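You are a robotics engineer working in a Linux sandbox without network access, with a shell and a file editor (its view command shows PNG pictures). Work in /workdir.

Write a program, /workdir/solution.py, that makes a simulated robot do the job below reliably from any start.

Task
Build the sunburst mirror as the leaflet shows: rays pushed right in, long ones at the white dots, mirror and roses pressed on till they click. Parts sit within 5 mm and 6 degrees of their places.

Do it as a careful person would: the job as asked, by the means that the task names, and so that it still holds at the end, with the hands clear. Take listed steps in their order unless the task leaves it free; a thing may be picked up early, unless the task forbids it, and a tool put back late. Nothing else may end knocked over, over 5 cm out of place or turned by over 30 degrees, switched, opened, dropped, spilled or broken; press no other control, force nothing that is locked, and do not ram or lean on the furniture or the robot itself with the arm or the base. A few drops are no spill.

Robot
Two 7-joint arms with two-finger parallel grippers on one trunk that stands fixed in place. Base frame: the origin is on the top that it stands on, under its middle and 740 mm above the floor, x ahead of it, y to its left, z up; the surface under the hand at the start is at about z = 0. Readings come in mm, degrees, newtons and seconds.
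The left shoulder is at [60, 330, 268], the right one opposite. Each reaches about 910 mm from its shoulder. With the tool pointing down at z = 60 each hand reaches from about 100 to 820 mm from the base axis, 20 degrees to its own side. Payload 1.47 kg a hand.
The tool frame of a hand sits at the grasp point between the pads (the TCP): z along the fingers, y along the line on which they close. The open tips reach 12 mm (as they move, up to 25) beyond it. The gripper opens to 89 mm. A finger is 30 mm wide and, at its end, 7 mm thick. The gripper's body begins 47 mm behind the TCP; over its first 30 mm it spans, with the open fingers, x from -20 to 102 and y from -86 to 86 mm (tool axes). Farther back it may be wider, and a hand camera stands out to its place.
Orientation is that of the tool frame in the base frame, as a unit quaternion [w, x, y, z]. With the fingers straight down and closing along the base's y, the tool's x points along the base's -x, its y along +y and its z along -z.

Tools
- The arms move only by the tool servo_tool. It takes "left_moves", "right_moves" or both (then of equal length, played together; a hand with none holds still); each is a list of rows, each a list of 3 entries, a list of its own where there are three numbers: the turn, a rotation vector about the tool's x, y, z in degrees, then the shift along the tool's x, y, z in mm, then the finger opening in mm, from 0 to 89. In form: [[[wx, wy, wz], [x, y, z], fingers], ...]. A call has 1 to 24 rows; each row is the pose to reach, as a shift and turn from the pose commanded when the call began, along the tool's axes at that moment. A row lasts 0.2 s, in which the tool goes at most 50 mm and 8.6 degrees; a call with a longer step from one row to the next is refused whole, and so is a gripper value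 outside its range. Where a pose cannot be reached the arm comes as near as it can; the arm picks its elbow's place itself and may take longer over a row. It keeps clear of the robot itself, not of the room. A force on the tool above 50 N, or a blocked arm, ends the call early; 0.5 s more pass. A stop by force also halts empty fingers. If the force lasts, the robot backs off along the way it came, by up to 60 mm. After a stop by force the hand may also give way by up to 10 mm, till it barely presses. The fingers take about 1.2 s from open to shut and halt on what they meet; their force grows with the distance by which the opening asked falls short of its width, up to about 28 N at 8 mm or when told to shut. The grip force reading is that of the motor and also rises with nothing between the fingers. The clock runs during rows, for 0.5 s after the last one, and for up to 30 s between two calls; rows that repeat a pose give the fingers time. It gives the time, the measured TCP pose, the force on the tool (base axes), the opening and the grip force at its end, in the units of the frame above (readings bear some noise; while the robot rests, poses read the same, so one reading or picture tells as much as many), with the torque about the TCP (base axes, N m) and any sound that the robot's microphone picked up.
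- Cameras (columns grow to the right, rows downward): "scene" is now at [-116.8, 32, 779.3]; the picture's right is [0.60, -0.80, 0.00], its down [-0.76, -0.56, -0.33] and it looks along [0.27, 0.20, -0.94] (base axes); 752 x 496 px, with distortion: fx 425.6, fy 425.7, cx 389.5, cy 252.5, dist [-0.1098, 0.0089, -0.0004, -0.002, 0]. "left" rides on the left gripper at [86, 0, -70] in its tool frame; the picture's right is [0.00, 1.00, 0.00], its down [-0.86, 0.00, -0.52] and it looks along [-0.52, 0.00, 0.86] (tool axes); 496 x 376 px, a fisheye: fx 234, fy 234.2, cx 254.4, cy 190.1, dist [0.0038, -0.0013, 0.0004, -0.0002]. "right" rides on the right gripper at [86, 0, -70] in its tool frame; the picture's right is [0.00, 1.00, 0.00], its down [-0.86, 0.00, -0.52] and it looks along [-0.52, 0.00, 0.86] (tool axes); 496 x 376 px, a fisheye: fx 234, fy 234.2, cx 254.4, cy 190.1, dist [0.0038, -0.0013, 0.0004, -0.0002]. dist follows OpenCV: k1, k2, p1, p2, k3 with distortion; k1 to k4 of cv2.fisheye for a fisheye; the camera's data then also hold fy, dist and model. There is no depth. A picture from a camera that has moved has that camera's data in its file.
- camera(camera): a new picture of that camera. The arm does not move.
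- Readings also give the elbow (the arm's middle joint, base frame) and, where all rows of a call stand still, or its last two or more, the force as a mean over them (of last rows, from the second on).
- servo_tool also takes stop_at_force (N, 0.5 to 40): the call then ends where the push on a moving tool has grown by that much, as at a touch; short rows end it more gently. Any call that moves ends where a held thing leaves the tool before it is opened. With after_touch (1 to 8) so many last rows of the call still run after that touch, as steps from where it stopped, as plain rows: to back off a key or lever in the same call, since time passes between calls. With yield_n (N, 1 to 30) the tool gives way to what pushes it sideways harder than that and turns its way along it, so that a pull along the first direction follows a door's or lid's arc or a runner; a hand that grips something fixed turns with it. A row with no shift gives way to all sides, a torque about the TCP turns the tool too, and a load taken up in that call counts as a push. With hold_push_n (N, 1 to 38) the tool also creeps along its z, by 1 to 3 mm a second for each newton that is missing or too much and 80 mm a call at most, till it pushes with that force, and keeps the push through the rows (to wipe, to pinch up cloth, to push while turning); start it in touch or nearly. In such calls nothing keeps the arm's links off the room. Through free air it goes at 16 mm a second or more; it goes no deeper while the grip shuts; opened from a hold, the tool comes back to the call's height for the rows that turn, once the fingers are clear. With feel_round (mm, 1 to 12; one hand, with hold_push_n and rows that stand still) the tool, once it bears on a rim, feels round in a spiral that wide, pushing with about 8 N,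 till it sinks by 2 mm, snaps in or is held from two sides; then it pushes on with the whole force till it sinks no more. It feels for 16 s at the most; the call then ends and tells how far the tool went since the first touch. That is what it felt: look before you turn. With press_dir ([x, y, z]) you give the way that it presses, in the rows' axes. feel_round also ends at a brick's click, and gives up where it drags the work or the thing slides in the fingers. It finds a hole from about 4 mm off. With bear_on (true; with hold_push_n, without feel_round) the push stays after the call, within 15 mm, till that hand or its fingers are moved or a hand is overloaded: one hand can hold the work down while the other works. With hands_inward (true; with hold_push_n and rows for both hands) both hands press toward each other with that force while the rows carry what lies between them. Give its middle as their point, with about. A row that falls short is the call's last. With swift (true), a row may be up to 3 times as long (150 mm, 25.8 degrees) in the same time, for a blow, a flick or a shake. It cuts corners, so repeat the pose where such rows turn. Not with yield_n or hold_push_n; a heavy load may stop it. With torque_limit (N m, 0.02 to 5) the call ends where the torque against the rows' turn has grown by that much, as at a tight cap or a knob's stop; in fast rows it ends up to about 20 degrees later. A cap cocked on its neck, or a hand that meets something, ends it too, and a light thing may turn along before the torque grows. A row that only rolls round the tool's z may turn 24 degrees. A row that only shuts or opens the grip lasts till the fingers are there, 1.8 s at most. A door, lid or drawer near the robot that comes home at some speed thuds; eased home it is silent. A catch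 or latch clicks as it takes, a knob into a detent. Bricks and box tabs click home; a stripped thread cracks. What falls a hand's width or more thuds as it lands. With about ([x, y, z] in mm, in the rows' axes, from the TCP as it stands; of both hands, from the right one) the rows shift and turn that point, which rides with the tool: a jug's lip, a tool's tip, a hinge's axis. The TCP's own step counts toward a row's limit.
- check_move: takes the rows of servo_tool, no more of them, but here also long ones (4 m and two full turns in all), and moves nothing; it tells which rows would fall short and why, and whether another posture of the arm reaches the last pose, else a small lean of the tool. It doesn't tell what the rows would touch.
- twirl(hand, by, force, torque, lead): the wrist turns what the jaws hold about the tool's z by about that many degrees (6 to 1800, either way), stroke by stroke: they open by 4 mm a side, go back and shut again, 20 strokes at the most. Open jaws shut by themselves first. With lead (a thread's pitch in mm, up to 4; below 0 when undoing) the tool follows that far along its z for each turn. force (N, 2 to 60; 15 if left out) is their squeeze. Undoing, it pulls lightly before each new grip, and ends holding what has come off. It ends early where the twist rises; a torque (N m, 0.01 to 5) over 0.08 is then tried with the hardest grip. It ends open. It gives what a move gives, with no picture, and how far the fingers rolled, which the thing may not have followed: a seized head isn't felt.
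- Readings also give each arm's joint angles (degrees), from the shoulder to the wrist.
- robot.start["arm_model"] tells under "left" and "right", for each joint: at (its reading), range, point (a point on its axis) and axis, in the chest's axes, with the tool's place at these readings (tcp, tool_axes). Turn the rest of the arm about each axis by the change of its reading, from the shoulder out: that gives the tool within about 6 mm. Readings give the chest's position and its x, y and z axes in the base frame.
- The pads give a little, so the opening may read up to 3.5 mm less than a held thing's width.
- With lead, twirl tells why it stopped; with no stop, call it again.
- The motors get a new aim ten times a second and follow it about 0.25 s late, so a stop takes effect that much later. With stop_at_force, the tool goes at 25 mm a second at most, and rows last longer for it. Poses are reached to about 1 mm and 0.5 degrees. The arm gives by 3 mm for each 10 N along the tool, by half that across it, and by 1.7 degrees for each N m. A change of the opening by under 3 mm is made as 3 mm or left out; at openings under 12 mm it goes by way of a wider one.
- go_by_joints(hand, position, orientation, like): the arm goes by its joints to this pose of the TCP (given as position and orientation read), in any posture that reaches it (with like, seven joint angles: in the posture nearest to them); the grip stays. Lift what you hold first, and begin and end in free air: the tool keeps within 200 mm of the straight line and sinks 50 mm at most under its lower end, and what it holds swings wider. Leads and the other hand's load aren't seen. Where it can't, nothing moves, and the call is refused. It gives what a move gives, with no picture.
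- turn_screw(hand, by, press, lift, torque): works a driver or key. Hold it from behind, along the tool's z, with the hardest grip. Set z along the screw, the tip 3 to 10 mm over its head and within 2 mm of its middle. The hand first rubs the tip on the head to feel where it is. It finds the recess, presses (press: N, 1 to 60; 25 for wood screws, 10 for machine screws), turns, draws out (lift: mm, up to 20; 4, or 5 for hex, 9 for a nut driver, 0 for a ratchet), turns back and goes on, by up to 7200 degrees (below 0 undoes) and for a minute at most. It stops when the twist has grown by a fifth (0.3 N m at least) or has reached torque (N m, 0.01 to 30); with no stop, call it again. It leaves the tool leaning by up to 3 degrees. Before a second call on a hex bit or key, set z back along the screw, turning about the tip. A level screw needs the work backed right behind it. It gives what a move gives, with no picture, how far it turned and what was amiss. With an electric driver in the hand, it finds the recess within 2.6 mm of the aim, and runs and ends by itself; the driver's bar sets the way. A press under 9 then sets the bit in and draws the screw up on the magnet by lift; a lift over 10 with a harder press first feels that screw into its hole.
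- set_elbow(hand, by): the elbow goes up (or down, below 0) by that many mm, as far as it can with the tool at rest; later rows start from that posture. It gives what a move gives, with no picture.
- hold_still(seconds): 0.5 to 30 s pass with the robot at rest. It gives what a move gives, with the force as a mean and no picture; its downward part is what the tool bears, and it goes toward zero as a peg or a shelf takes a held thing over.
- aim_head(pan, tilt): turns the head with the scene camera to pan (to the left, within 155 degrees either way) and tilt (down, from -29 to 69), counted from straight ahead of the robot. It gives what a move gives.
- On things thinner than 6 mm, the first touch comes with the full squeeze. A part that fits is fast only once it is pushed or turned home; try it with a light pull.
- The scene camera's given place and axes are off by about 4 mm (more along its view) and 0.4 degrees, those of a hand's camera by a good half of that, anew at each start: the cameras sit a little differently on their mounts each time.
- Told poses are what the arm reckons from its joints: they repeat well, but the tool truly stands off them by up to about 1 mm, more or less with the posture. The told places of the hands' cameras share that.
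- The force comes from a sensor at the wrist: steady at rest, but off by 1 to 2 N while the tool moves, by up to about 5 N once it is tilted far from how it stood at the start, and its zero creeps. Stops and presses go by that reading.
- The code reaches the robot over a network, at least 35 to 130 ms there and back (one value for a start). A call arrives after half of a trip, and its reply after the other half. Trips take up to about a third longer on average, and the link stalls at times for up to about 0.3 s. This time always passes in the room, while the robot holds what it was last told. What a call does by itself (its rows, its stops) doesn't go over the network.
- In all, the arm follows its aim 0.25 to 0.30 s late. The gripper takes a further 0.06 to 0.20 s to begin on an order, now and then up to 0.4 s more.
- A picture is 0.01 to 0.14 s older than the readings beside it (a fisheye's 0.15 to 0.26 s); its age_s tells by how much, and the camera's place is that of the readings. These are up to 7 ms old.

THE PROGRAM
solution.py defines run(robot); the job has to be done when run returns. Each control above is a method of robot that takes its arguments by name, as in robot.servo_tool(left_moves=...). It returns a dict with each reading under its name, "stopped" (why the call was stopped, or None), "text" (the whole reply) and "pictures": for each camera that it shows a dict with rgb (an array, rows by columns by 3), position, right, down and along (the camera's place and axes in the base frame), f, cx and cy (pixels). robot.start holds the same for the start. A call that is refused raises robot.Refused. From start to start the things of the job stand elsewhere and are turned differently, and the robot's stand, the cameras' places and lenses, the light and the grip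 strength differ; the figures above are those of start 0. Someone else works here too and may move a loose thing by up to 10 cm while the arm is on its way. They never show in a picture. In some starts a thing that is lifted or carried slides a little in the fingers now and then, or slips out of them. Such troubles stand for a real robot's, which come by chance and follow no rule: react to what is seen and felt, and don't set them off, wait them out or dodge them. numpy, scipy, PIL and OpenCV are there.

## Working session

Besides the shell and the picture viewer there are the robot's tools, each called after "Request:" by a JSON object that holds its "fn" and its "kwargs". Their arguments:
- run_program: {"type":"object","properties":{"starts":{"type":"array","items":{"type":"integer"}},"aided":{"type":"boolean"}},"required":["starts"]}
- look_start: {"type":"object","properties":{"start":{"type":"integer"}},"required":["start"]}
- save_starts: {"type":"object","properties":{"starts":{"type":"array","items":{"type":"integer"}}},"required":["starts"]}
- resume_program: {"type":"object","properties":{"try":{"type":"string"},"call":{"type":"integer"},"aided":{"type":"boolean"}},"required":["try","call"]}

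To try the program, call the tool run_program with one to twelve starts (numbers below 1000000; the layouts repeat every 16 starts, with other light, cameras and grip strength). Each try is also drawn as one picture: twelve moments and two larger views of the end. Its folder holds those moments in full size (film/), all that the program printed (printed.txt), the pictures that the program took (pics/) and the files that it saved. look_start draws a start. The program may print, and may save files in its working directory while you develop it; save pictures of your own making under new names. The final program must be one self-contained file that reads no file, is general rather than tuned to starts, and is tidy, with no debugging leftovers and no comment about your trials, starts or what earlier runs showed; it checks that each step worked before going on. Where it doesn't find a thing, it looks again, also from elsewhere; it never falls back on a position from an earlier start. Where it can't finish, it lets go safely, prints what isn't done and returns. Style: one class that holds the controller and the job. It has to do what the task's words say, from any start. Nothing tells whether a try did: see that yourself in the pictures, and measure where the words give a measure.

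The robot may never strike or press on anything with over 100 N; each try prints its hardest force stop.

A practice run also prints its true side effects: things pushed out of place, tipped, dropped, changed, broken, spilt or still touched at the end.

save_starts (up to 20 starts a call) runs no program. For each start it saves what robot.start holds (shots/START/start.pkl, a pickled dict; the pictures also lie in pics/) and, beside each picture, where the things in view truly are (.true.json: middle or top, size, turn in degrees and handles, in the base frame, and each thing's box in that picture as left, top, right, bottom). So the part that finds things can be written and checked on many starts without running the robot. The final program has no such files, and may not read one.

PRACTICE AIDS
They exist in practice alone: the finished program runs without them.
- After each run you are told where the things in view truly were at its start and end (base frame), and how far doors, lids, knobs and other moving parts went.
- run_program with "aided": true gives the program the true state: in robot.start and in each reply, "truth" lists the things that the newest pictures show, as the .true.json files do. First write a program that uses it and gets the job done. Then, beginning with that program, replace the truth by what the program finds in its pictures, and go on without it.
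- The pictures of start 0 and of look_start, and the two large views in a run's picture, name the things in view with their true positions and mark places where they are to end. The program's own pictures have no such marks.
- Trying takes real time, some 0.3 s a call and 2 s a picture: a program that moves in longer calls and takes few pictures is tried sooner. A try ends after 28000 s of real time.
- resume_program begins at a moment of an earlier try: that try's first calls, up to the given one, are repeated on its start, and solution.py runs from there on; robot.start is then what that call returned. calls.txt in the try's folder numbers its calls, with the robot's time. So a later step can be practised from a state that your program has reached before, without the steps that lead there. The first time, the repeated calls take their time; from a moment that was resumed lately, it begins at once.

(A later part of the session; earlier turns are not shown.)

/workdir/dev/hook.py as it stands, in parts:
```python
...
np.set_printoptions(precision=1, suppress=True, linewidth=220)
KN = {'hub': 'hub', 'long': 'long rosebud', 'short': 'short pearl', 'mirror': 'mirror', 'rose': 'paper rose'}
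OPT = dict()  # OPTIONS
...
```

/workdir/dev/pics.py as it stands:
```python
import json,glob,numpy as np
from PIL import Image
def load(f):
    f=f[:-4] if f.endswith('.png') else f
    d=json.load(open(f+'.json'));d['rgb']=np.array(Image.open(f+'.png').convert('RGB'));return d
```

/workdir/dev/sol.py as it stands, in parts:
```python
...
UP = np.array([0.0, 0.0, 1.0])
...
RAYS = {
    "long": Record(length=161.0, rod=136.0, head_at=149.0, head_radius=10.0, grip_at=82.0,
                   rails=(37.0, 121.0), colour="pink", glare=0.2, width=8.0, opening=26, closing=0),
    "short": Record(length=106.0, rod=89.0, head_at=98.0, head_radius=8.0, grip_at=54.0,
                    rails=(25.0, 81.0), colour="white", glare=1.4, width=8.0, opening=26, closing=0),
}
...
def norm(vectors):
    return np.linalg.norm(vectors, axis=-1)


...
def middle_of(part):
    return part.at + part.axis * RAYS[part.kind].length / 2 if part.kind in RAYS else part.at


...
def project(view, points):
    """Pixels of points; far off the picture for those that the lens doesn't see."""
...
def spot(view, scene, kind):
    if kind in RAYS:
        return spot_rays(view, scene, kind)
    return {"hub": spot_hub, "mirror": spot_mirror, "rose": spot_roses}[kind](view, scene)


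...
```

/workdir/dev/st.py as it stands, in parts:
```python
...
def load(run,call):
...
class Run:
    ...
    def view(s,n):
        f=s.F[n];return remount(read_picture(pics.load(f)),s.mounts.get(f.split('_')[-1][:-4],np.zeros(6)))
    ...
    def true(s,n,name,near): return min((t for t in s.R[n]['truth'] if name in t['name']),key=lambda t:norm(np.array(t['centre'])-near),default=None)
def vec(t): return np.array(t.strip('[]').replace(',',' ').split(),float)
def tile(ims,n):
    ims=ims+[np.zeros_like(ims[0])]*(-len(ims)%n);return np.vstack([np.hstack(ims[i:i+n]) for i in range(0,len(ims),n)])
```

```bash
cd /workdir; cat dev/lg.sh; cat src/20_vision.py
```

```text
#!/bin/bash
# lg.sh run from to [grep -v pattern]
awk -v a=$2 -v b=$3 '$1>=a && $1<=b' /workdir/runs/$1/log.txt | grep -av -E "${4:-ZZZ}" | cut -c1-4,12-230 | sed 's/feel \[[^]]*\]/feel/; s/  */ /g; s/\[ /[/g; s/ \]/]/g; s/ z16.0 tilt0//'


# ---------------------------------------------------------------- pictures

def ramp(values, none, full):
    return np.clip((values - none) / (full - none), 0, 1)


def blur(image, sigma):
    return cv2.GaussianBlur(image.astype(np.float32), (0, 0), sigma)


def read_picture(picture):
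    """A picture's camera, and maps from 0 to 1 of the kit's colours, judged against the table's."""
    left, _, right = np.linalg.svd(np.array([picture["right"], picture["down"], picture["along"]]).T)
    levels = np.log(blur(picture["rgb"], 0.7) + 8)
    light, red, blue = levels[..., 1], levels[..., 0] - levels[..., 1], levels[..., 2] - levels[..., 1]
    cloth = (red + blue > 0.2) & (np.abs(red - blue) < 0.2) & (light > 4)
    if cloth.sum() > 2000:
        red, blue = red - np.median(red[cloth]) + 0.14, blue - np.median(blue[cloth]) + 0.16
        light = light - np.median(light[cloth])
    else:
        light = light - 4.8
    neutral = ramp(red + blue, 0.2, 0.12) * ramp(blue, -0.3, -0.2)
    return Record(
        eye=np.array(picture["position"], float), axes=left @ right, fisheye=picture["model"] == "fisheye",
        focal=np.array([picture["f"], picture["fy"]]), middle=np.array([picture["cx"], picture["cy"]]),
        dist=np.array(picture["dist"], float), rgb=picture["rgb"], light=light,
        lit=(ndimage.minimum_filter(light, 5) > -2.1).astype(np.float32),
        table=ramp(red + blue, 0.13, 0.21) * ramp(red, 0.32, 0.26) * ramp(light, -1.5, -1.2),
        yellow=-blue, gold=ramp(blue, -0.25, -0.5) * ramp(red, 0.02, 0.1),
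        pink=ramp(red, 0.5, 0.66) * ramp(blue, -0.05, 0.05),
        rose=ramp(red, 0.22, 0.32) * ramp(red, 0.72, 0.62) * ramp(blue, -0.16, -0.06) * ramp(light, 0.2, 0),
        green=ramp(red, 0.04, -0.08) * ramp(blue, -0.08, -0.2),
        dark=neutral * ramp(light, 0.15, -0.1), white=neutral * ramp(light, 0.05, 0.35))


def project(view, points):
    """Pixels of points; far off the picture for those that the lens doesn't see."""
    x, y, z = np.moveaxis((points - view.eye) @ view.axes, -1, 0)
    k, off_axis = view.dist, np.hypot(x, y) + 1e-9
    angle = np.arctan2(off_axis, z)
    if view.fisheye:
        scale = angle * np.polyval([*k[3::-1], 1], angle ** 2) / off_axis
        u, v = x * scale, y * scale
    else:
        x, y = x / np.maximum(z, 1), y / np.maximum(z, 1)
        r2 = x * x + y * y
        scale = 1 + r2 * (k[0] + r2 * (k[1] + r2 * k[4]))
        u = x * scale + 2 * k[2] * x * y + k[3] * (r2 + 2 * x * x)
        v = y * scale + 2 * k[3] * x * y + k[2] * (r2 + 2 * y * y)
    pixels = np.stack([u, v], -1) * view.focal + view.middle
    return np.where((angle < (1.05 if view.fisheye else 0.9))[..., None], pixels, -999.0)


def sample(view, image, points):
    """An image's values where it shows these points, zero where it doesn't."""
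    pixels = project(view, points)
    return ndimage.map_coordinates(image, [pixels[..., 1], pixels[..., 0]], order=1, output=np.float32)


def along_sight(view, point, z):
    """The point at height z that the camera sees in line with the given one."""
    return view.eye + (point - view.eye) * (z - view.eye[2]) / (point[2] - view.eye[2])


def level_grid(centre, half, step):
    """Points at the centre's height that cover a rectangle round it."""
    x, y = (np.arange(-(h // step), h // step + 1) * step for h in np.broadcast_to(half, 2))
    return centre + np.stack(np.meshgrid(x, y, [0.0], indexing="ij"), -1)[:, :, 0]


def peaks(score, grid, least, size, most=40):
    """The places of a score map's local maxima, the best first."""
    rows, columns = np.nonzero((score == ndimage.maximum_filter(score, size)) & (score > least))
    return [grid[rows[i], columns[i]] for i in np.argsort(-score[rows, columns])[:most]]


def ring_mean(image, step, inner, outer):
    distance = norm(level_grid(np.zeros(3), outer, step))
    kernel = ((distance >= inner) & (distance <= outer)).astype(np.float32)
    return cv2.filter2D(image, -1, kernel / kernel.sum(), borderType=cv2.BORDER_CONSTANT)


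def find_table(views):
    """The table's rectangle, with a map of where any camera saw its bare top. Near views set its edges."""
    grid = level_grid(np.array([100.0, 0, 0]), (800, 1300), 4.0)
    votes = np.array([sample(view, ndimage.grey_opening(view.table, 5), grid) for view in views])
    weights = np.array([sample(view, view.lit, grid) / norm(grid - view.eye) ** 4 for view in views])
    bare = votes.max(0) > 0.5
    labels, _ = ndimage.label(ndimage.binary_opening(bare, iterations=4))
    top = (labels == np.bincount(labels[labels > 0]).argmax()) & ((weights * (votes - 0.4)).sum(0) > 0)
    top = grid[ndimage.binary_opening(top, iterations=3)]
    yaw = wrap(cv2.minAreaRect(top[:, :2].astype(np.float32))[2], 90)
    low, high = np.percentile(top @ turn(2, yaw), [0.15, 99.85], axis=0)
    return Record(centre=turn(2, yaw) @ (low + high) / 2, half=(high - low)[:2] / 2, yaw=yaw,
                  grid=grid, bare=bare.astype(np.float32))


def bare_at(table, points):
    cells = (points - table.grid[0, 0])[..., :2] / 4.0
    return ndimage.map_coordinates(table.bare, np.moveaxis(cells, -1, 0), order=1)


def find_leaflet(table):
    """The middle of the leaflet's front foot and the way to its back, from the table it covers."""
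    half = LEAFLET.width / 2
    edge = [((0, side, 0), (1, 0, 0)) for side in np.linspace(25 - half, half - 25, 20)]
    edge += [((far, end * half, 0), (0, -end, 0)) for far in np.linspace(25, 125, 6) for end in (1, -1)]
    places, inward = np.array(edge).transpose(1, 0, 2)

    def best_fit(feet, yaws, gaps):
        gaps, fits = np.concatenate([gaps, np.negative(gaps)]), []
        for yaw in yaws:
            probes = (places + gaps[:, None, None] * inward) @ turn(2, yaw).T
            score = -2 * (bare_at(table, feet[:, None, None] + probes).mean(2) * np.sign(gaps)).mean(1)
            fits.append(Record(score=score.max(), foot=feet[score.argmax()], yaw=yaw))
        return max(fits, key=lambda fit: fit.score)

    covered = ring_mean((1 - table.bare) * (table_inset(table, table.grid) > 0), 4.0, 0, 90)
    middle = np.median(table.grid[covered > 0.95 * covered.max()], 0)
    back = turn(2, table.yaw)[:, table.half.argmin()]
    back = back * np.sign(back @ (middle - table.centre))
    rough = best_fit(level_grid(middle - back * LEAFLET.depth / 2, 140, 10.0).reshape(-1, 3),
                     yaw_of(back) + np.arange(-40, 41, 4), [8, 16, 24])
    leaflet = best_fit(level_grid(rough.foot, 24, 2.0).reshape(-1, 3), rough.yaw + np.arange(-4, 4.1, 0.5), [2, 6])
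    return Record(foot=leaflet.foot - 5 * heading(leaflet.yaw), yaw=leaflet.yaw, to_wall=back)


def find_vase(views, near):
    """The foot of a glass vase near this point, from the dark ring of its mouth; or None."""
    grid, ways = level_grid(at_height(near, VASE.height), 90, 1.5).reshape(-1, 3), heading(np.arange(0, 360, 22.5))
    score = np.zeros(len(grid))
    for view in views:
        inner, rim, outer = (sample(view, view.light, grid[:, None] + (VASE.mouth + off) * ways) for off in (-6, 0, 6))
        score = np.maximum(score, np.percentile(np.minimum(inner, outer) - rim, 25, axis=1))
    return at_height(grid[score.argmax()], 0) if score.max() > 0.06 else None


def find_tall_things(views, table, leaflet, slabs):
    """Middles and radii of other things on the table. Glass shows as table that is nowhere plain."""
    grid = table.grid[::2, ::2]
    standing = (table_inset(table, grid) > 50) & (leaflet_distance(leaflet, grid) > 110)
    standing &= slab_distance(slabs, grid) > 110
    for view in views:
        rough = blur(np.abs(blur(view.light, 0.8) - blur(view.light, 2.5)), 2)
        if (view.table > 0.5).sum() > 2000:
            plain = (view.table > 0.5) & (rough < 1.5 * np.median(rough[view.table > 0.5]) + 0.001)
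            plain = ndimage.binary_erosion(plain, iterations=4).astype(np.float32)
            for z in (0, 20, 45, 70):
                standing &= sample(view, plain, grid + z * UP) < 0.5
    labels, count = ndimage.label(ndimage.binary_opening(standing))
    things = []
    for blob in (grid[labels == label] for label in range(1, count + 1)):
        if len(blob) >= 12:
            vase, radius = find_vase(views, blob.mean(0)), np.clip(8 * np.sqrt(len(blob) / np.pi) + 30, 70, 105)
            things.append((blob.mean(0), radius) if vase is None else (vase, VASE.radius))
    return things


def open_grid(view, scene, z):
    """Points over the table at height z, and which of them the view shows clear of the leaflet."""
    grid = level_grid(at_height(scene.table.centre, z), np.abs(turn(2, scene.table.yaw)[:2, :2]) @ scene.table.half + 60, 2.0)
    coarse = grid[::4, ::4]
    seen = (sample(view, view.lit, coarse) > 0.9) & (norm(coarse - view.eye) < 2.8 * view.focal[0])
    seen &= norm(coarse - view.eye) < 1.9 * (view.eye[2] - z)
    for height in np.arange(z, min(LEAFLET.height, view.eye[2]), 16):
        share = (height - z) / (view.eye[2] - z)
        seen &= leaflet_distance(scene.leaflet, coarse + share * (view.eye - coarse)) > 8
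    return grid, seen.repeat(4, 0).repeat(4, 1)[:grid.shape[0], :grid.shape[1]]


def sighting(view, kind, at, score, **more):
    """A part as one view shows it; nearer views tell its place better."""
    return Record(kind=kind, at=at, score=score * (1 if view.fisheye else 0.4), weight=score / norm(at - view.eye) ** 2, **more)


def spot_rays(view, scene, kind):
    """Rays, each as its tip and the way to its head: a head's colour with a gold rod of the right length."""
    ray = RAYS[kind]
    grid, seen = open_grid(view, scene, 15.0)
    colour = getattr(view, ray.colour)
    gold, ways = blur(view.gold, 0.6), heading(np.arange(0, 360, 1.5))[:, None]
    across = np.cross(ways, UP)
    rod = ways * np.linspace(ray.head_at - ray.rod + 6, ray.head_at - 10, 24)[:, None]
    beyond = ways * np.array([-28, -24, -20, -16, *(ray.head_at + np.array([14, 18, 22, 26]))])[:, None]
    heads = sample(view, colour, grid)
    found = []
    for head in peaks((ring_mean(heads, 2.0, 0, 7) - 0.7 * ring_mean(heads, 2.0, 14, 18)) * seen, grid, 0.25, 7):
        along = sample(view, gold, head + rod)
        beside = np.mean([sample(view, gold, head + rod + side * across) for side in (11, -11)], (0, 2))
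        ends = sample(view, gold, head + beyond).reshape(-1, 2, 4).mean(2).max(1)
        fit = along.reshape(-1, 3, 8).mean(2).min(1) - beside - ends - sample(view, view.gold, head[None])
        if kind == "short":
            fit -= sample(view, view.pink, head + beyond).max(1)
        best = fit.argmax()
        if fit[best] > 0.35:
            near = np.clip(fit - 0.8 * fit[best], 0, None) * (ways[:, 0] @ ways[best, 0] > 0.98)
            way = heading(yaw_of(near @ ways[:, 0]))
            found.append(sighting(view, kind, head + ray.head_at * way, fit[best], axis=-way))
    return found


def spot_roses(view, scene):
    grid, seen = open_grid(view, scene, 19.0)
    petals = sample(view, view.rose, grid)
    score = ring_mean(petals - 3 * sample(view, view.pink, grid), 2.0, 0, 16) - ring_mean(petals, 2.0, 24, 30)
    score *= seen & (table_inset(scene.table, grid) > 0)
    return [sighting(view, "rose", at_height(at, 0), 1.0, yaw=0.0) for at in peaks(score, grid, 0.4, 15)]


def spot_mirror(view, scene):
    """The mirror: a disc that hides the table, with gold on its rim and none inside."""
    grid, seen = open_grid(view, scene, 5.0)
    gold, table = sample(view, view.gold, grid), sample(view, view.table, grid)
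    score = ring_mean(table, 2.0, 34, 40) - 2 * ring_mean(table, 2.0, 0, 29)
    score -= 3 * ring_mean(gold + sample(view, view.rose, grid), 2.0, 0, 18)
    score *= seen & (ring_mean(gold, 2.0, 23, 31) > 0.03) & (table_inset(scene.table, grid) > 0)
    return [sighting(view, "mirror", at_height(at, 0), 1.0, yaw=0.0) for at in peaks(score, grid, 0.55, 21)]


def spot_hub(view, scene):
    """The hub: a dark disc with six bright dots. Its yaw is that of a dot."""
    grid, seen = open_grid(view, scene, DOT_Z)
    light = sample(view, view.light, grid)
    dark = sample(view, view.dark * view.lit, grid)
    dots = np.clip(blur(light, 1) - ndimage.grey_opening(blur(light, 1), 7), 0, 0.5) * 2
    dots = ndimage.maximum_filter(dots * (1 - ring_mean(sample(view, view.gold, grid), 2.0, 0, 5)), 2)
    likely = seen & (ring_mean(dark, 2.0, 34, 64) > 0.4) & (table_inset(scene.table, grid) > 0)
    cells = np.argwhere(likely & (ring_mean(sample(view, view.table, grid), 2.0, 34, 62) < 0.1))
    if not len(cells):
        return []
    yaws = np.arange(0, 360, 2.0)
    ring = cells[:, None] + 31 + np.rint(heading(yaws)[:, :2] * DOT_RING / 2).astype(int)
    round_ring = np.pad(dots, 31)[ring[..., 0], ring[..., 1]].reshape(-1, 6, 30)
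    score = np.sort(round_ring, 1)[:, 1:4].mean(1) - round_ring.mean((1, 2))[:, None]
    cell, turned = np.unravel_index(score.argmax(), score.shape)
    if score[cell, turned] < 0.3:
        return []
    return [sighting(view, "hub", at_height(grid[tuple(cells[cell])], 0), score[cell, turned], yaw=yaws[turned])]


def spot(view, scene, kind):
    if kind in RAYS:
        return spot_rays(view, scene, kind)
    return {"hub": spot_hub, "mirror": spot_mirror, "rose": spot_roses}[kind](view, scene)


def merge_sightings(sightings):
    """One record for each part, the best attested first."""
    parts = []
    for seen in sorted(sightings, key=lambda seen: -seen.weight):
        same = [part for part in parts if norm((middle_of(part) - middle_of(seen))[:2]) < 22]
        if same:
            same[0].score += seen.score
        else:
            parts.append(Record(**vars(seen)))
    return sorted(parts, key=lambda part: -part.score)


def find_dots(view, hub):
    """The white dots of a roughly known hub: their angles on the hub, and where they are seen."""
    angles, places = [], []
    for angle in range(0, 360, 60):
        grid = level_grid(hub.at + DOT_RING * heading(hub.yaw + angle) + DOT_Z * UP, 12, 0.4)
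        light = np.exp(2.2 * sample(view, view.light, grid))
        contrast = ring_mean(light, 0.4, 0, 3.2) / (ring_mean(light, 0.4, 4.8, 6) + 1e-3)
        dot = grid.reshape(-1, 3)[(contrast * (norm(grid - grid.mean((0, 1))) < 5.5)).argmax()]
        for _ in range(3):
            distance = norm(grid - dot)
            bright, dim = np.median(light[distance < 2.5]), np.median(light[(distance > 5.5) & (distance < 7)])
            weight = ramp((light - dim) / max(bright - dim, 1e-3), 0.25, 0.55) * (distance < 5.6)
            dot = np.tensordot(weight + 1e-9, grid, 2) / (weight + 1e-9).sum()
        spread = np.linalg.eigvalsh(np.cov((grid - dot).reshape(-1, 3)[:, :2].T, aweights=weight.ravel() + 1e-9))
        if bright > 1.8 * dim and 1.8 < spread[0] and spread[1] < min(8, 2.2 * spread[0]):
            angles.append(angle)
            places.append(dot)
    return np.array(angles, float), np.reshape(places, (-1, 3))


def measure_hub(view, scene, yaw_near):
    """The hub's exact place from its dots, or None. Its yaw is that of the dot nearest to the yaw given."""
    for hub in spot_hub(view, scene):
        angles, dots = find_dots(view, hub)
        while len(dots) >= 3:
            model = np.c_[np.ones(len(dots)), np.exp(1j * np.radians(angles))]
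            centre, spoke = np.linalg.lstsq(model, dots @ (1, 1j, 0), rcond=None)[0]
            misfit = np.abs(model @ (centre, spoke) - dots @ (1, 1j, 0))
            if misfit.max() < min(2 * np.median(misfit) + 0.4, 2.0):
                yaw = yaw_near + wrap(np.angle(spoke, deg=True) - yaw_near, 60)
                return Record(kind="hub", at=np.array([centre.real, centre.imag, 0]), yaw=yaw, pixels=project(view, dots),
                              angles=angles + np.angle(spoke, deg=True) - yaw, scale=abs(spoke) / DOT_RING, misfit=misfit.max())
            angles, dots = angles[misfit < misfit.max()], dots[misfit < misfit.max()]
    return None


def peg_angles(view, hub):
    """The angles on the hub of the three dots at which the roses' pegs stand."""
    pegs = hub.at + PEG_RING * heading(hub.yaw + np.arange(0, 360, 60)) + (PEG_TOP - 2) * UP
    wood = np.maximum(ramp(view.yellow, 0, 0.3), view.rose)
    seen = sample(view, wood, pegs[:, None, None] + level_grid(np.zeros(3), 2, 1.0)).mean((1, 2))
    return range(60 if np.median(seen[1::2]) > np.median(seen[::2]) else 0, 360, 120)


def remount(view, mount):
    """The view with its camera shifted (mm) and turned (degrees) along the camera's own axes."""
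    return Record(**{**vars(view), "eye": view.eye + view.axes @ mount[:3],
                     "axes": view.axes @ Rotation.from_rotvec(mount[3:], degrees=True).as_matrix()})


def fit_mount(views, hubs):
    """How a hand's camera truly sits: the shift and turn under which all its views of the hub agree."""
    def misfit(guess):
        errors = [guess[:3] / (2.5, 2.5, 5), guess[3:6] / 0.3, guess[9:] / 0.3]
        for view, hub, wobble in zip(views, hubs, guess[9:].reshape(-1, 3)):
            dots = at_height(guess[6:8], DOT_Z) + wobble + DOT_RING * heading(guess[8] + hub.angles)
            errors.append((project(remount(view, guess[:6]), dots) - hub.pixels).ravel() / 0.3)
        return np.concatenate(errors)

    start = np.concatenate([np.zeros(6), hubs[0].at[:2], [hubs[0].yaw], np.zeros(3 * len(views))])
    return least_squares(misfit, start, loss="soft_l1", f_scale=2.0).x[:6]


def falling_edge(stations, values, level):
    """Where the values first sink below the level, or None if they start there or never do."""
    first = np.argmax(values < level)
    if first == 0:
        return None
    return np.interp(level, values[[first, first - 1]], stations[[first, first - 1]])


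def rod_end(view, start, way, reach):
    """How far from a point on a gold rod its gold ends in the given direction, or None."""
    stations = np.arange(0, reach, 0.25)
    across = np.cross(way, start - view.eye)
    line = start + stations[:, None] * way
    tint = np.mean([sample(view, view.yellow, line + side * across / norm(across)) for side in (-1.5, 0, 1.5)], 0)
    rod = np.median(tint[:24])
    end = falling_edge(stations, tint, 0.6 * rod) if rod > 0.3 else None
    if end is None or end > reach - 4:
        return None
    beyond = np.median(tint[(stations > end + 1.5) & (stations < end + 4)])
    near = stations > end - 3
    return falling_edge(stations[near], tint[near], (rod + beyond) / 2) or end


def centre_on_rod(view, part, first):
    """The ray moved sideways onto the gold of its rod from that far along it on, or None."""
    stations, sides = np.arange(first, RAYS[part.kind].rod - 5, 2.0), np.arange(-11, 11.1, 0.5)
    for _ in range(2):
        across = heading(yaw_of(part.axis) + 90)
        tint = sample(view, view.yellow, part.at + stations[:, None, None] * part.axis + sides[:, None] * across)
        gold = ramp(tint / max(np.median(tint.max(1)), 0.45), 0.55, 0.8)
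        middle = gold @ sides / (gold.sum(1) + 1e-6)
        stray = (gold * (np.abs(sides - middle[:, None]) > 6.5)).sum(1)
        clean = (gold.sum(1) > 5) & (stray < 0.12 * gold.sum(1))
        if clean.sum() < 0.3 * len(stations):
            return None
        offset, slope = least_squares(lambda line: line[0] + line[1] * stations[clean] - middle[clean],
                                      [0, 0], loss="soft_l1", f_scale=0.3).x
        axis = part.axis + slope * across
        part = Record(kind=part.kind, at=part.at + offset * across, axis=axis / norm(axis))
    return part


def tip_shift(view, part):
    """How much farther along its axis the ray's tip is seen than it should be, or None."""
    end = rod_end(view, part.at + 20 * part.axis, -part.axis, 44)
    sight = part.at - view.eye
    end_face = ROD_RADIUS * abs(sight @ part.axis) / norm(np.cross(sight, part.axis))
    return None if end is None else 20 - end + end_face


def head_shift(view, part):
    """How much farther along its axis the ray's head is seen than it should be, or None."""
    ray = RAYS[part.kind]
    head = part.at + ray.head_at * part.axis
    if part.kind == "short":
        end = rod_end(view, part.at + (ray.rod - 20) * part.axis, part.axis, 54)
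        lean = (view.eye - head) @ part.axis / norm(view.eye - head)
        lean = lean / np.sqrt(1 - lean ** 2)
        hidden = ray.head_radius * np.hypot(1, lean) if lean > 0.58 else 6.9 + ROD_RADIUS * lean
        return None if end is None else ray.rod - 20 + end + hidden - ray.head_at
    grid = head + level_grid(np.zeros(3), (44, 12), 0.5) @ turn(2, yaw_of(part.axis)).T
    pink = sample(view, view.pink, grid)
    return (np.tensordot(pink, grid, 2) / pink.sum() - head) @ part.axis if pink.sum() / 4 > 150 else None


def measure_ray(view, seen, heights):
    """A loose ray's exact place, or None. Its seeming length tells which pair of heights its tip and head are at."""
    ray, lies = RAYS[seen.kind], []
    for pair in heights:
        tip, head = (along_sight(view, end, z) for end, z in zip((seen.at, seen.at + ray.head_at * seen.axis), pair))
        lie = centre_on_rod(view, Record(kind=seen.kind, at=tip, axis=(head - tip) / norm(head - tip)), 10)
        at_tip, at_head = (tip_shift(view, lie), head_shift(view, lie)) if lie else (None, None)
        if at_tip is not None:
            lies.append(Record(kind=lie.kind, at=lie.at + at_tip * lie.axis, axis=lie.axis,
                               misfit=9.0 if at_head is None else at_head - at_tip))
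    return min(lies, key=lambda lie: abs(lie.misfit), default=None)


def measure_mirror(view, near):
    """The exact place of a level mirror near this point, from its ring of gold beads; or None."""
    ways = heading(np.arange(0, 360, 4))
    for half, step in ((14, 1.0), (1.5, 0.25)):
        grid = level_grid(near, half, step).reshape(-1, 3)
        beads, glass = (sample(view, view.gold, grid[:, None] + BEAD_Z * UP + radius * ways).mean(1)
                        for radius in (BEAD_RING, BEAD_RING - 3))
        near = grid[(beads - glass).argmax()]
    return near if (beads - glass).max() > 0.3 else None


def measure_rose(view, near):
    """The exact place of a rose that stands near this point: the middle of its petals."""
    centre = near + PETALS_Z * UP
    for _ in range(4):
        grid = level_grid(centre, 23, 0.5)
        weight = sample(view, view.rose, grid) * (norm(grid - centre) < 23) + 1e-9
        centre = np.tensordot(weight, grid, 2) / weight.sum()
    return centre - PETALS_Z * UP


def measure_socket(view, near):
    """The exact place of a held rose, from the edge of its green socket that faces the camera; or None."""
    stations, way = np.arange(18, -4, -0.25), heading(yaw_of(view.eye - near))
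    green = sample(view, view.green, near + stations[:, None] * way)
    edge = falling_edge(stations, 1 - green, 0.5) if green.sum() > 8 else None
    return None if edge is None else near + (edge - SOCKET_RADIUS) * way


def find_racks(table, rays):
    """For each kind of ray that lies side by side, the rails of its rack as slabs."""
    rails = {}
    for kind, shape in RAYS.items():
        own = [ray for ray in rays if ray.kind == kind]
        rows = [[other for other in own if other.axis @ ray.axis > 0.99 and abs((other.at - ray.at) @ ray.axis) < 22
                 and norm(other.at - ray.at) < 5.5 * RACK_PITCH] for ray in own]
        row = max(rows, key=len, default=[])
        if len(row) < 3:
            continue
        axis = heading(yaw_of(np.mean([ray.axis for ray in row], 0)))
        across = np.cross(UP, axis)
        places = np.array([ray.at @ across for ray in row])
        gaps = 5 - round(np.ptp(places) / RACK_PITCH)
        start = axis * np.median([ray.at @ axis for ray in row]) + across * (places.min() + places.max()) / 2
        lines = start + np.multiply.outer(shape.rails, axis)[:, None] + np.linspace(-114, 114, 40)[:, None] * across
        lines = min((lines + (gap - gaps / 2) * RACK_PITCH * across for gap in range(max(gaps, 0) + 1)),
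                    key=lambda moved: bare_at(table, moved).mean())
        rails[kind] = [(line[0, :2], line[-1, :2], 7.0, RACK_Z) for line in lines]
        rails[kind] += [(*lines[:, end, :2], 7.0, 6.0) for end in (0, -1)]
    return rails


def in_clear_view(view, point):
    """Whether a hand's camera sees the point steeply from above, well clear of the fingers."""
    right, down, along = (point - view.eye) @ view.axes / norm(point - view.eye)
    return -0.9 < down / along < 0.12 and abs(right) < 0.6 and (view.eye - point)[2] > 0.82 * norm(view.eye - point)


def measure_fit(view, seat):
    """How far the ray at this seat stands out and its middle aside; zeros for a mirror or rose; None for no part."""
    if seat.kind == "rose":
        return (0, 0) if sample(view, view.rose, level_grid(seat.at + 20 * UP, 9, 1.0)).mean() > 0.4 else None
    if seat.kind == "mirror":
        return (0, 0) if sample(view, view.gold, seat.at + 9 * UP + 26.5 * heading(np.arange(360))).mean() > 0.25 else None
    ray = RAYS[seat.kind]
    lying = Record(kind=seat.kind, at=seat.at, axis=seat.axis + (ray.head_radius - HOLE_Z) / ray.head_at * UP)
    lying = centre_on_rod(view, lying, HOLE_DEPTH + 10)
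    gap = head_shift(view, lying) if lying and norm(lying.at - seat.at) < 5 else None
    if gap is None or not -6 < gap + ray.glare < LANE - 1:
        return None
    return gap + ray.glare, (middle_of(lying) - middle_of(seat)) @ np.cross(UP, seat.axis)
```

```bash
cd /workdir; for s in 29 26 25; do echo == $s; grep -v "feel\|inhand" runs/022_start$s/log.txt | grep -B2 TROUBLE | cut -c1-150; done
```

```text
== 29
 125  237.8 FIT long 240
 125  237.8  take long right [341.2 -93.6  18. ] [0, 0, 0, 0] 19
 131  253.8 TROUBLE a part (long) is not where it was
--
 168  314.2 FIT long 240
 168  314.2  take long right [341.9 -93.6  18. ] [0, 0, 0, 0] 19
 174  334.9 TROUBLE a part (long) is not where it was
--
 209  393.0 FIT long 240
 209  393.0  take long right [341.1 -93.6  18. ] [0, 0, 0, 0] 19
 215  413.7 TROUBLE a part (long) is not where it was
--
 250  471.9 FIT long 240
 250  471.9  take long right [341.1 -93.6  18. ] [0, 0, 0, 0] 19
 256  493.8 TROUBLE a part (long) is not where it was
--
 297  560.2 FIT long 240
 297  560.2  take long right [341.2 -93.6  18. ] [0, 0, 0, 0] 19
 303  583.4 TROUBLE a part (long) is not where it was
== 26
 437  800.1 FIT short 150
 437  800.1  take short right [ 126.7 -590.6   18. ] [0, -15, 0, 0] 79
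 443  812.4 TROUBLE a part (short) is not where it was
--
 514  936.5 FIT short 150
 514  936.5  take short right [ 127.6 -590.9   18. ] [0, -15, 0, 0] 79
 519  947.7 TROUBLE a part (short) is not where it was
--
 555 1007.5 FIT short 150
 555 1007.5  take short right [ 127.2 -590.8   18. ] [0, -15, 0, 0] 78
 561 1026.0 TROUBLE a part (short) is not where it was
--
 597 1081.6 FIT short 150
 597 1081.6  take short right [ 127.  -590.7   18. ] [0, -15, 0, 0] 78
 603 1100.0 TROUBLE a part (short) is not where it was
--
 639 1155.9 FIT short 150
 639 1155.9  take short right [ 127.6 -590.9   18. ] [0, -15, 0, 0] 78
 645 1175.1 TROUBLE a part (short) is not where it was
== 25
  62  107.0 site [ 234. -700.    0.] 8.0 218 17 []
  62  107.0  take short right [ 222.5 -471.4   18. ] [0, 15, 0, 0] 28
  65  122.5 TROUBLE a part (short) is not where it was
--
  93  152.0 scene [ 270. -198.    0.] [354. 702.] [ 394.  -214.1    0. ] 1 [(array([ 481.7, -769. ,    0. ]), 37.0)] ['long', 'short'] llllllssssssmrr
  93  152.0  take short right [ 224.1 -471.4   18. ] [0, 15, 0, 0] 33
  96  174.8 TROUBLE a part (short) is not where it was
--
 181  313.8   part rose [ 279.6 -551.    -0. ] moved 1.8 mf0.0 
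 185  319.4       grip 28 28.1 0.0
 185  319.4 TROUBLE the fingers missed a part (rose)
--
 248  417.1 FIT long 0
 248  417.1  take long right [ 12.5 170.6  18. ] [0, 0, 0, 0] 26
 254  427.5 TROUBLE a part (long) is not where it was
--
 319  535.6 !! posture [-46.1  -2.7   7.8 115.9  -9.6  99.5 -21.8] [-60.1, -2.9, 21.4, 115.9, -9.2, 99.5, -22.4]
 320  538.3 !! posture [ -3.   -0.4  16.2 136.7 -19.  109.1 -43.9] [-31.7, -0.8, 44.9, 137.0, -19.0, 108.9, -44.5]
 325  547.4 TROUBLE a part (long) is not where it was
```

```bash
cd /workdir; cat > /tmp/v1.py <<'E'
from st import *
ims=[]
for s in (29,26,25,20,22,30,19,21):
    R=Run(f'022_start{s}');seen=set()
    for i,(n,l) in enumerate(R.L):
        if 'TROUBLE a part' in l and 'not where' in l:
            tk=[x for _,x in R.L[:i] if x.startswith('take')][-1]
            at=vec(re.findall(r'\[[^\]]*\]',tk)[0]);key=tuple(np.round(at[:2]/15))
            if key in seen: continue
            seen.add(key)
            v=R.view(n);b=load(f'022_start{s}',n);kind=tk.split()[1]
            sp=spot(v,b.scene,kind)
            t=R.true(n,{'long':'long rosebud','short':'short pearl','rose':'paper rose'}[kind],at)
            print(s,n,tk,'true',t and t['centre'],[middle_of(x)[:2]-at[:2] for x in sp if norm((middle_of(x)-at)[:2])<70])
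            im=np.ascontiguousarray(v.rgb[...,::-1]);cv2.circle(im,tuple(project(v,at+(0 if kind in RAYS else 19)*UP).astype(int)),6,(0,255,0),1)
            cv2.putText(im,f'{s}:{n}',(5,20),0,0.7,(0,255,255),2);ims.append(im)
cv2.imwrite('/tmp/a.png',tile(ims,4))
E
dev/py /tmp/v1.py
```

```text
29 131 take long right [341.2 -93.6 18 ] [0, 0, 0, 0] 19 true [341.0, -93.0, 18.0] []
26 443 take short right [126.7 -590.6 18 ] [0, -15, 0, 0] 79 true [127.0, -590.0, 18.0] [([-39., 2])]
26 519 take short right [127.6 -590.9 18 ] [0, -15, 0, 0] 79 true [127.0, -590.0, 18.0] []
25 65 take short right [222.5 -471.4 18 ] [0, 15, 0, 0] 28 true [224.0, -468.0, 18.0] [([-36., 0])]
25 254 take long right [12.5 170.6 18 ] [0, 0, 0, 0] 26 true [10.0, 169.0, 18.0] []
20 218 take long left [252.1 -67 18 ] [0, -15, 0, 0] 62 true [252.0, -67.0, 18.0] []
22 558 take long left [-208.7 806.9 7.2] [0, -15, 0, -25] 48 true [-208.0, 808.0, 7.0] []
30 114 take rose left [68 628 0] [90, 0, 0, 0] 14 true [87.0, 638.0, 16.0] []
30 138 take rose left [66 624 0] [90, 0, 0, 0] 14 true [87.0, 638.0, 16.0] []
19 686 take rose right [284 128 0] [0, 0, 0, 0] 12 true [282.0, 129.0, 15.0] []
19 800 take rose right [236 48 0] [0, 0, 0, 0] 11 true [237.0, 53.0, 15.0] []
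21 831 take rose right [358 130 0] [0, 0, 0, 0] 10 true [357.0, 130.0, 15.0] []
```

View /tmp/a.png

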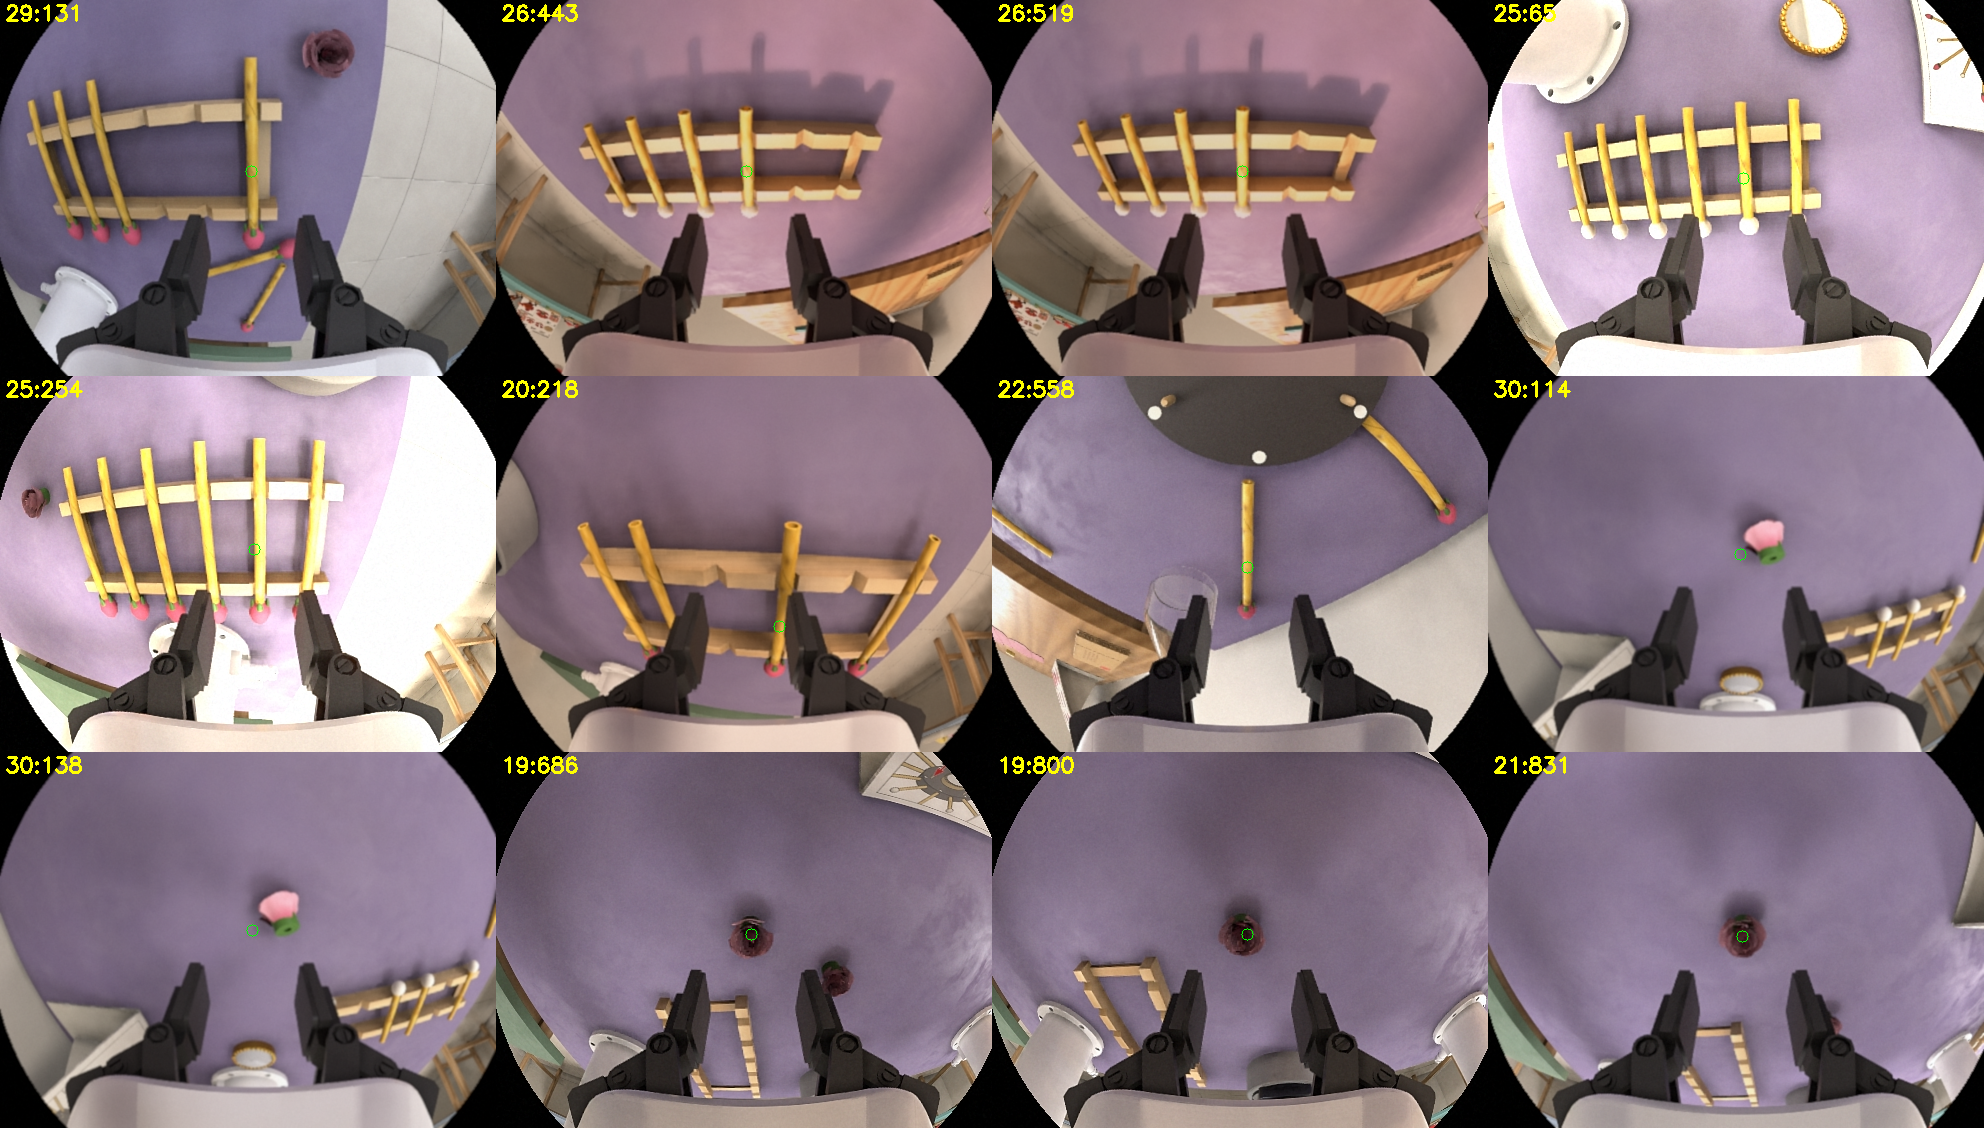

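```bash
cd /workdir; for s in 16 18; do echo == $s; grep -av "feel\|inhand" runs/022_start$s/log.txt | grep -a -B3 "TROUBLE" | sed 's/  */ /g' | cut -c1-330 | head -n 14; done; echo; dev/lg.sh 022_start20 205 222 feel
```

```text
== 16
 460 848.4 hub [342.5 675.8] -0.0 moved 1.2 n6 sc0.999 mf0.48 err [-0.5 0.8] 60.0 z16.0 tilt0
 460 848.4 inspect l0:-0.3(0.5,11) l60:2.0(0.9,11) l120:0.6(-0.3,11) l180:0.1(1.5,11) l240:2.1(3.5,11) l300:1.0(1.0,11) s30:0.7(1.1,11) s90:0.4(1.0,10) s150:2.6(0.8,11) s210:1.4(0.2,10) s270:0.5(0.0,10)
 460 848.4 FIT short 330
 460 848.4 TROUBLE a part (short) is out of reach
--
 822 1454.6 REFUSED go_by_joints it found no way there; nothing moved [48.82685558982477, -29.353614105262096, -26.952913449319645, 164.70646741424528, 159.5268860423085, -48.13510812866308, -35.624829932754956] [ 45.3 -27.5 -30. 154.6 161.1 -50.3 -36.4]
 824 1455.7 REFUSED go_by_joints it found no way there; nothing moved [44.204896077553784, -32.848396424325394, -20.575059761553085, 167.91936099226504, 164.1551278527547, -44.33763989179722, -21.81996862523929] [ 50.5 -30.7 -29.8 160.3 160.2 -48.6 -30.3]
 825 1455.7 REFUSED go_by_joints it found no way there; nothing moved [45.193446588579825, -36.20774606325728, -28.699665484564076, 163.75320138710123, 158.58140226640407, -50.972198103537565, -36.43803561694986] [ 50.5 -30.7 -29.8 160.3 160.2 -48.6 -30.3]
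 825 1455.7 TROUBLE all ways of the left arm were refused
--
 869 1518.5 REFUSED go_by_joints it found no way there; nothing moved [43.55329835836828, -33.20694210191129, -19.854318530331877, 168.22835376137925, 164.57752282440495, -44.43687589163115, -22.111345916882385] [ 49.9 -31.8 -29.8 161. 159.7 -48.9 -27.5]
 871 1519.7 REFUSED go_by_joints it found no way there; nothing moved [43.55329835836828, -33.20694210191129, -19.854318530331877, 168.22835376137925, 164.57752282440495, -44.43687589163115, -22.111345916882385] [ 63.3 -29.4 -33.2 155.4 159. -51.5 -28.8]
 873 1520.8 REFUSED go_by_joints it found no way there; nothing moved [43.55329835836828, -33.20694210191129, -19.854318530331877, 168.22835376137925, 164.57752282440495, -44.43687589163115, -22.111345916882385] [ 53.8 -28.4 -25.6 159.7 164. -47.3 -29.5]
 873 1520.8 TROUBLE all ways of the left arm were refused
== 18
 107 206.7 hub [ 4.8 -155.6] 25.16 moved 0.6 n6 sc0.997 mf0.31 err [-1.2 -0.6] 0.2 z16.0 tilt0
 112 215.9 lay hub left [360. 324. 0.] 14
 116 220.9 !! go_by_joints stopped (left hand): the held thing left the tool; the commanded pose is now the measured one []
 116 223.4 TROUBLE a part (hub) slipped out of the fingers
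--
 746 1406.4 take mirror left [ 184. -254. 0.] [300, 14, 0, 0] 34
 749 1412.6 part mirror [ 184. -262.5 0. ] moved 8.5 mf0.0 err [-1. -0.5] -41.0 z6.0 tilt0
 750 1412.6 !! servo_tool None ["left hand out of reach, approached as far as the arm can: row 2 (row 2: the arm would meet the robot's body; short by 17.0 mm and 0.0 degrees)"]
 750 1414.0 TROUBLE the left arm did not get there
--
 797 1485.7 REFUSED go_by_joints it found no way there; nothing moved [86.08785911134602, 23.784660632838154, -6.316833971465463, 112.38350259899696, -4.555613791612345, 30.914819680180546, 24.237850106202366] [ 72.4 23.4 -8.4 107.3 8.3 38.4 15.9]
 799 1487.1 REFUSED go_by_joints it found no way there; nothing moved [86.08785911134602, 23.784660632838154, -6.316833971465463, 112.38350259899696, -4.555613791612345, 30.914819680180546, 24.237850106202366] [75. 30.3 -9.8 95.3 5.5 48.9 24.3]
 801 1489.2 REFUSED go_by_joints it found no way there; nothing moved [86.08785911134602, 23.784660632838154, -6.316833971465463, 112.38350259899696, -4.555613791612345, 30.914819680180546, 24.237850106202366] [ 86.6 18.6 -7.3 111. 3. 49.2 22.3]
 801 1489.2 TROUBLE all ways of the left arm were refused

 214 hub [-81.4 701.3] 32.95 moved 1.4 n6 sc0.999 mf0.27 err [0.6 0.3] 59.9
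 214 inspect l0:0.8(1.4,11) l300:2.7(2.1,11)
 214 FIT long 60
 214 take long left [252.1 -67. 18.] [0, -15, 0, 0] 62
 218 TROUBLE a part (long) is not where it was
 220 explore
```

```bash
cd /workdir; cat > /tmp/v2.py <<'E'
from st import *
R=Run('022_start20')
for n in range(213,222):
    o=R.R[n]
    if 'left_position' in o: print(n,o['left_position'],o['left_joint angles'],o['left_ft_force'],[ (t['centre']) for t in o.get('truth',[]) if 'long' in t['name'] and t['centre'][1]<0])
    else: print(n,[ (t['centre']) for t in o.get('truth',[]) if 'long' in t['name'] and t['centre'][1]<0])
E
dev/py /tmp/v2.py; dev/lg.sh 022_start20 222 340 "feel|  hub|inspect"; dev/lg.sh 022_start16 780 822 "feel|  hub|inspect|REFUS" | tail -n 5;  dev/lg.sh 022_start16 826 980 "feel|  hub|inspect|REFUS" | grep -a -A2 "take\|TROU" | head -n 20
```

```text
213 [-42.1, 725.4, 230.0] [-99.9, -11.7, -4.2, 129.1, -1.1, 62.4, -71.1] [0.0, -0.1, 0.2] [[331.0, -55.0, 18.0], [252.0, -67.0, 18.0], [173.0, -79.0, 18.0], [133.0, -85.0, 18.0]]
214 [[331.0, -55.0, 18.0], [252.0, -67.0, 18.0], [173.0, -79.0, 18.0], [133.0, -85.0, 18.0]]
215 [-42.1, 725.4, 230.0] [-99.9, -11.7, -4.2, 129.2, -1.1, 62.4, -71.1] [0.0, 0.0, 0.1] [[331.0, -55.0, 18.0], [252.0, -67.0, 18.0], [173.0, -79.0, 18.0], [133.0, -85.0, 18.0]]
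216 [460.1, 451.9, 136.1] [-18.2, -4.4, -1.7, 139.4, 11.3, 41.8, 35.1] [0.2, -0.3, 0.2] [[331.0, -55.0, 18.0], [252.0, -67.0, 18.0], [173.0, -79.0, 18.0], [133.0, -85.0, 18.0]]
217 [227.0, -33.5, 54.7] [68.9, 3.0, -4.6, 149.1, 22.0, 21.6, 142.7] [0.1, -0.4, 0.0] [[331.0, -55.0, 18.0], [252.0, -67.0, 18.0], [173.0, -79.0, 18.0], [133.0, -85.0, 18.0]]
218 [[331.0, -55.0, 18.0], [252.0, -67.0, 18.0], [173.0, -79.0, 18.0], [133.0, -85.0, 18.0], [232.0, -68.0, 9.0]]
219 [227.0, -33.5, 54.6] [69.0, 3.0, -4.6, 149.2, 21.9, 21.5, 143.3] [0.1, -0.4, -0.1] [[331.0, -55.0, 18.0], [252.0, -67.0, 18.0], [173.0, -79.0, 18.0], [133.0, -85.0, 18.0], [232.0, -68.0, 9.0]]
220 [228.3, -31.2, 110.4] [67.2, -6.7, -4.7, 148.2, 14.0, 31.7, 149.9] [0.0, -0.4, -0.2] [[331.0, -55.0, 18.0], [252.0, -67.0, 18.0], [173.0, -79.0, 18.0], [133.0, -85.0, 18.0], [232.0, -68.0, 9.0]]
221 [358.7, 178.0, 417.7] [27.5, -30.0, -0.3, 115.0, -0.2, 88.9, 0.2] [0.3, -0.3, 0.2] [[331.0, -55.0, 18.0], [252.0, -67.0, 18.0], [173.0, -79.0, 18.0], [133.0, -85.0, 18.0]]
 252 scene [32. 290. 0.] [360. 706.] [-98. 319.6 0.] -185 [(array([-186.6, 875.9, 0.]), 37.0)] ['long', 'short'] llllssssssmrrr
 252 FIT long 60
 252 take long left [252. -67. 18.] [0, -15, 0, 0] 58
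 255 !! posture [75.7 0.9 -12.3 149.2 16.2 21.6 147.2] [55.7, 0.7, 7.7, 149.5, 15.4, 21.2, 148.0]
 256 TROUBLE a part (long) is not where it was
 258 explore
 290 scene [32. 290. 0.] [360. 706.] [-98. 319.6 0.] -185 [(array([-186.6, 875.9, 0.]), 37.0)] ['long', 'short'] llllssssssmrrr
 290 PUSH long 300 3.2
 292 FIT long 60
 292 take long left [252.2 -67. 18.] [0, -15, 0, 0] 65
 296 TROUBLE a part (long) is not where it was
 298 explore
 325 scene [32. 290. 0.] [360. 706.] [-98. 319.6 0.] -185 [(array([-186.6, 875.9, 0.]), 37.0)] ['long', 'short'] llllssssssmrrr
 325 FIT long 60
 325 take long right [226.8 -86.4 15.] [0, 0, 0, -25] 28
 330 part long [232.5 -91.9 18.] moved 8.6 mf2.7 err [0.5 0.1] 0.3 z18.0 tilt90
 332 !! servo_tool stopped in row 8 (right hand): the force on the tool changed by as much as was asked; the commanded pose now l []
 332 TROUBLE the fingers met something on their way down
 787 !! servo_tool None ['heard: snap']
 794 PUSH long 240 3.1
 812 FIT rose 300
 812 take rose left [172. 308. 0.] [120, 0, 0, 0] 114
 859 take rose left [170. 308. 0.] [120, 0, 0, 0] 121
 873 TROUBLE all ways of the left arm were refused
 873 explore
 906 scene [272. 196. 0.] [360. 704.] [396. 206. 0.] 0 [(array([478. , -379.2, 0.]), 37.0)] ['long', 'short'] r
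--
 906 take rose left [172. 308. 0.] [300, 0, 0, 0] 116
 922 TROUBLE all ways of the left arm were refused
 922 explore
 955 scene [272. 196. 0.] [360. 704.] [396. 206. 0.] 0 [(array([478. , -379.2, 0.]), 37.0)] ['long', 'short'] r
--
 955 take rose left [172. 306. 0.] [300, 0, 0, 0] 113
 974 TROUBLE all ways of the left arm were refused
```

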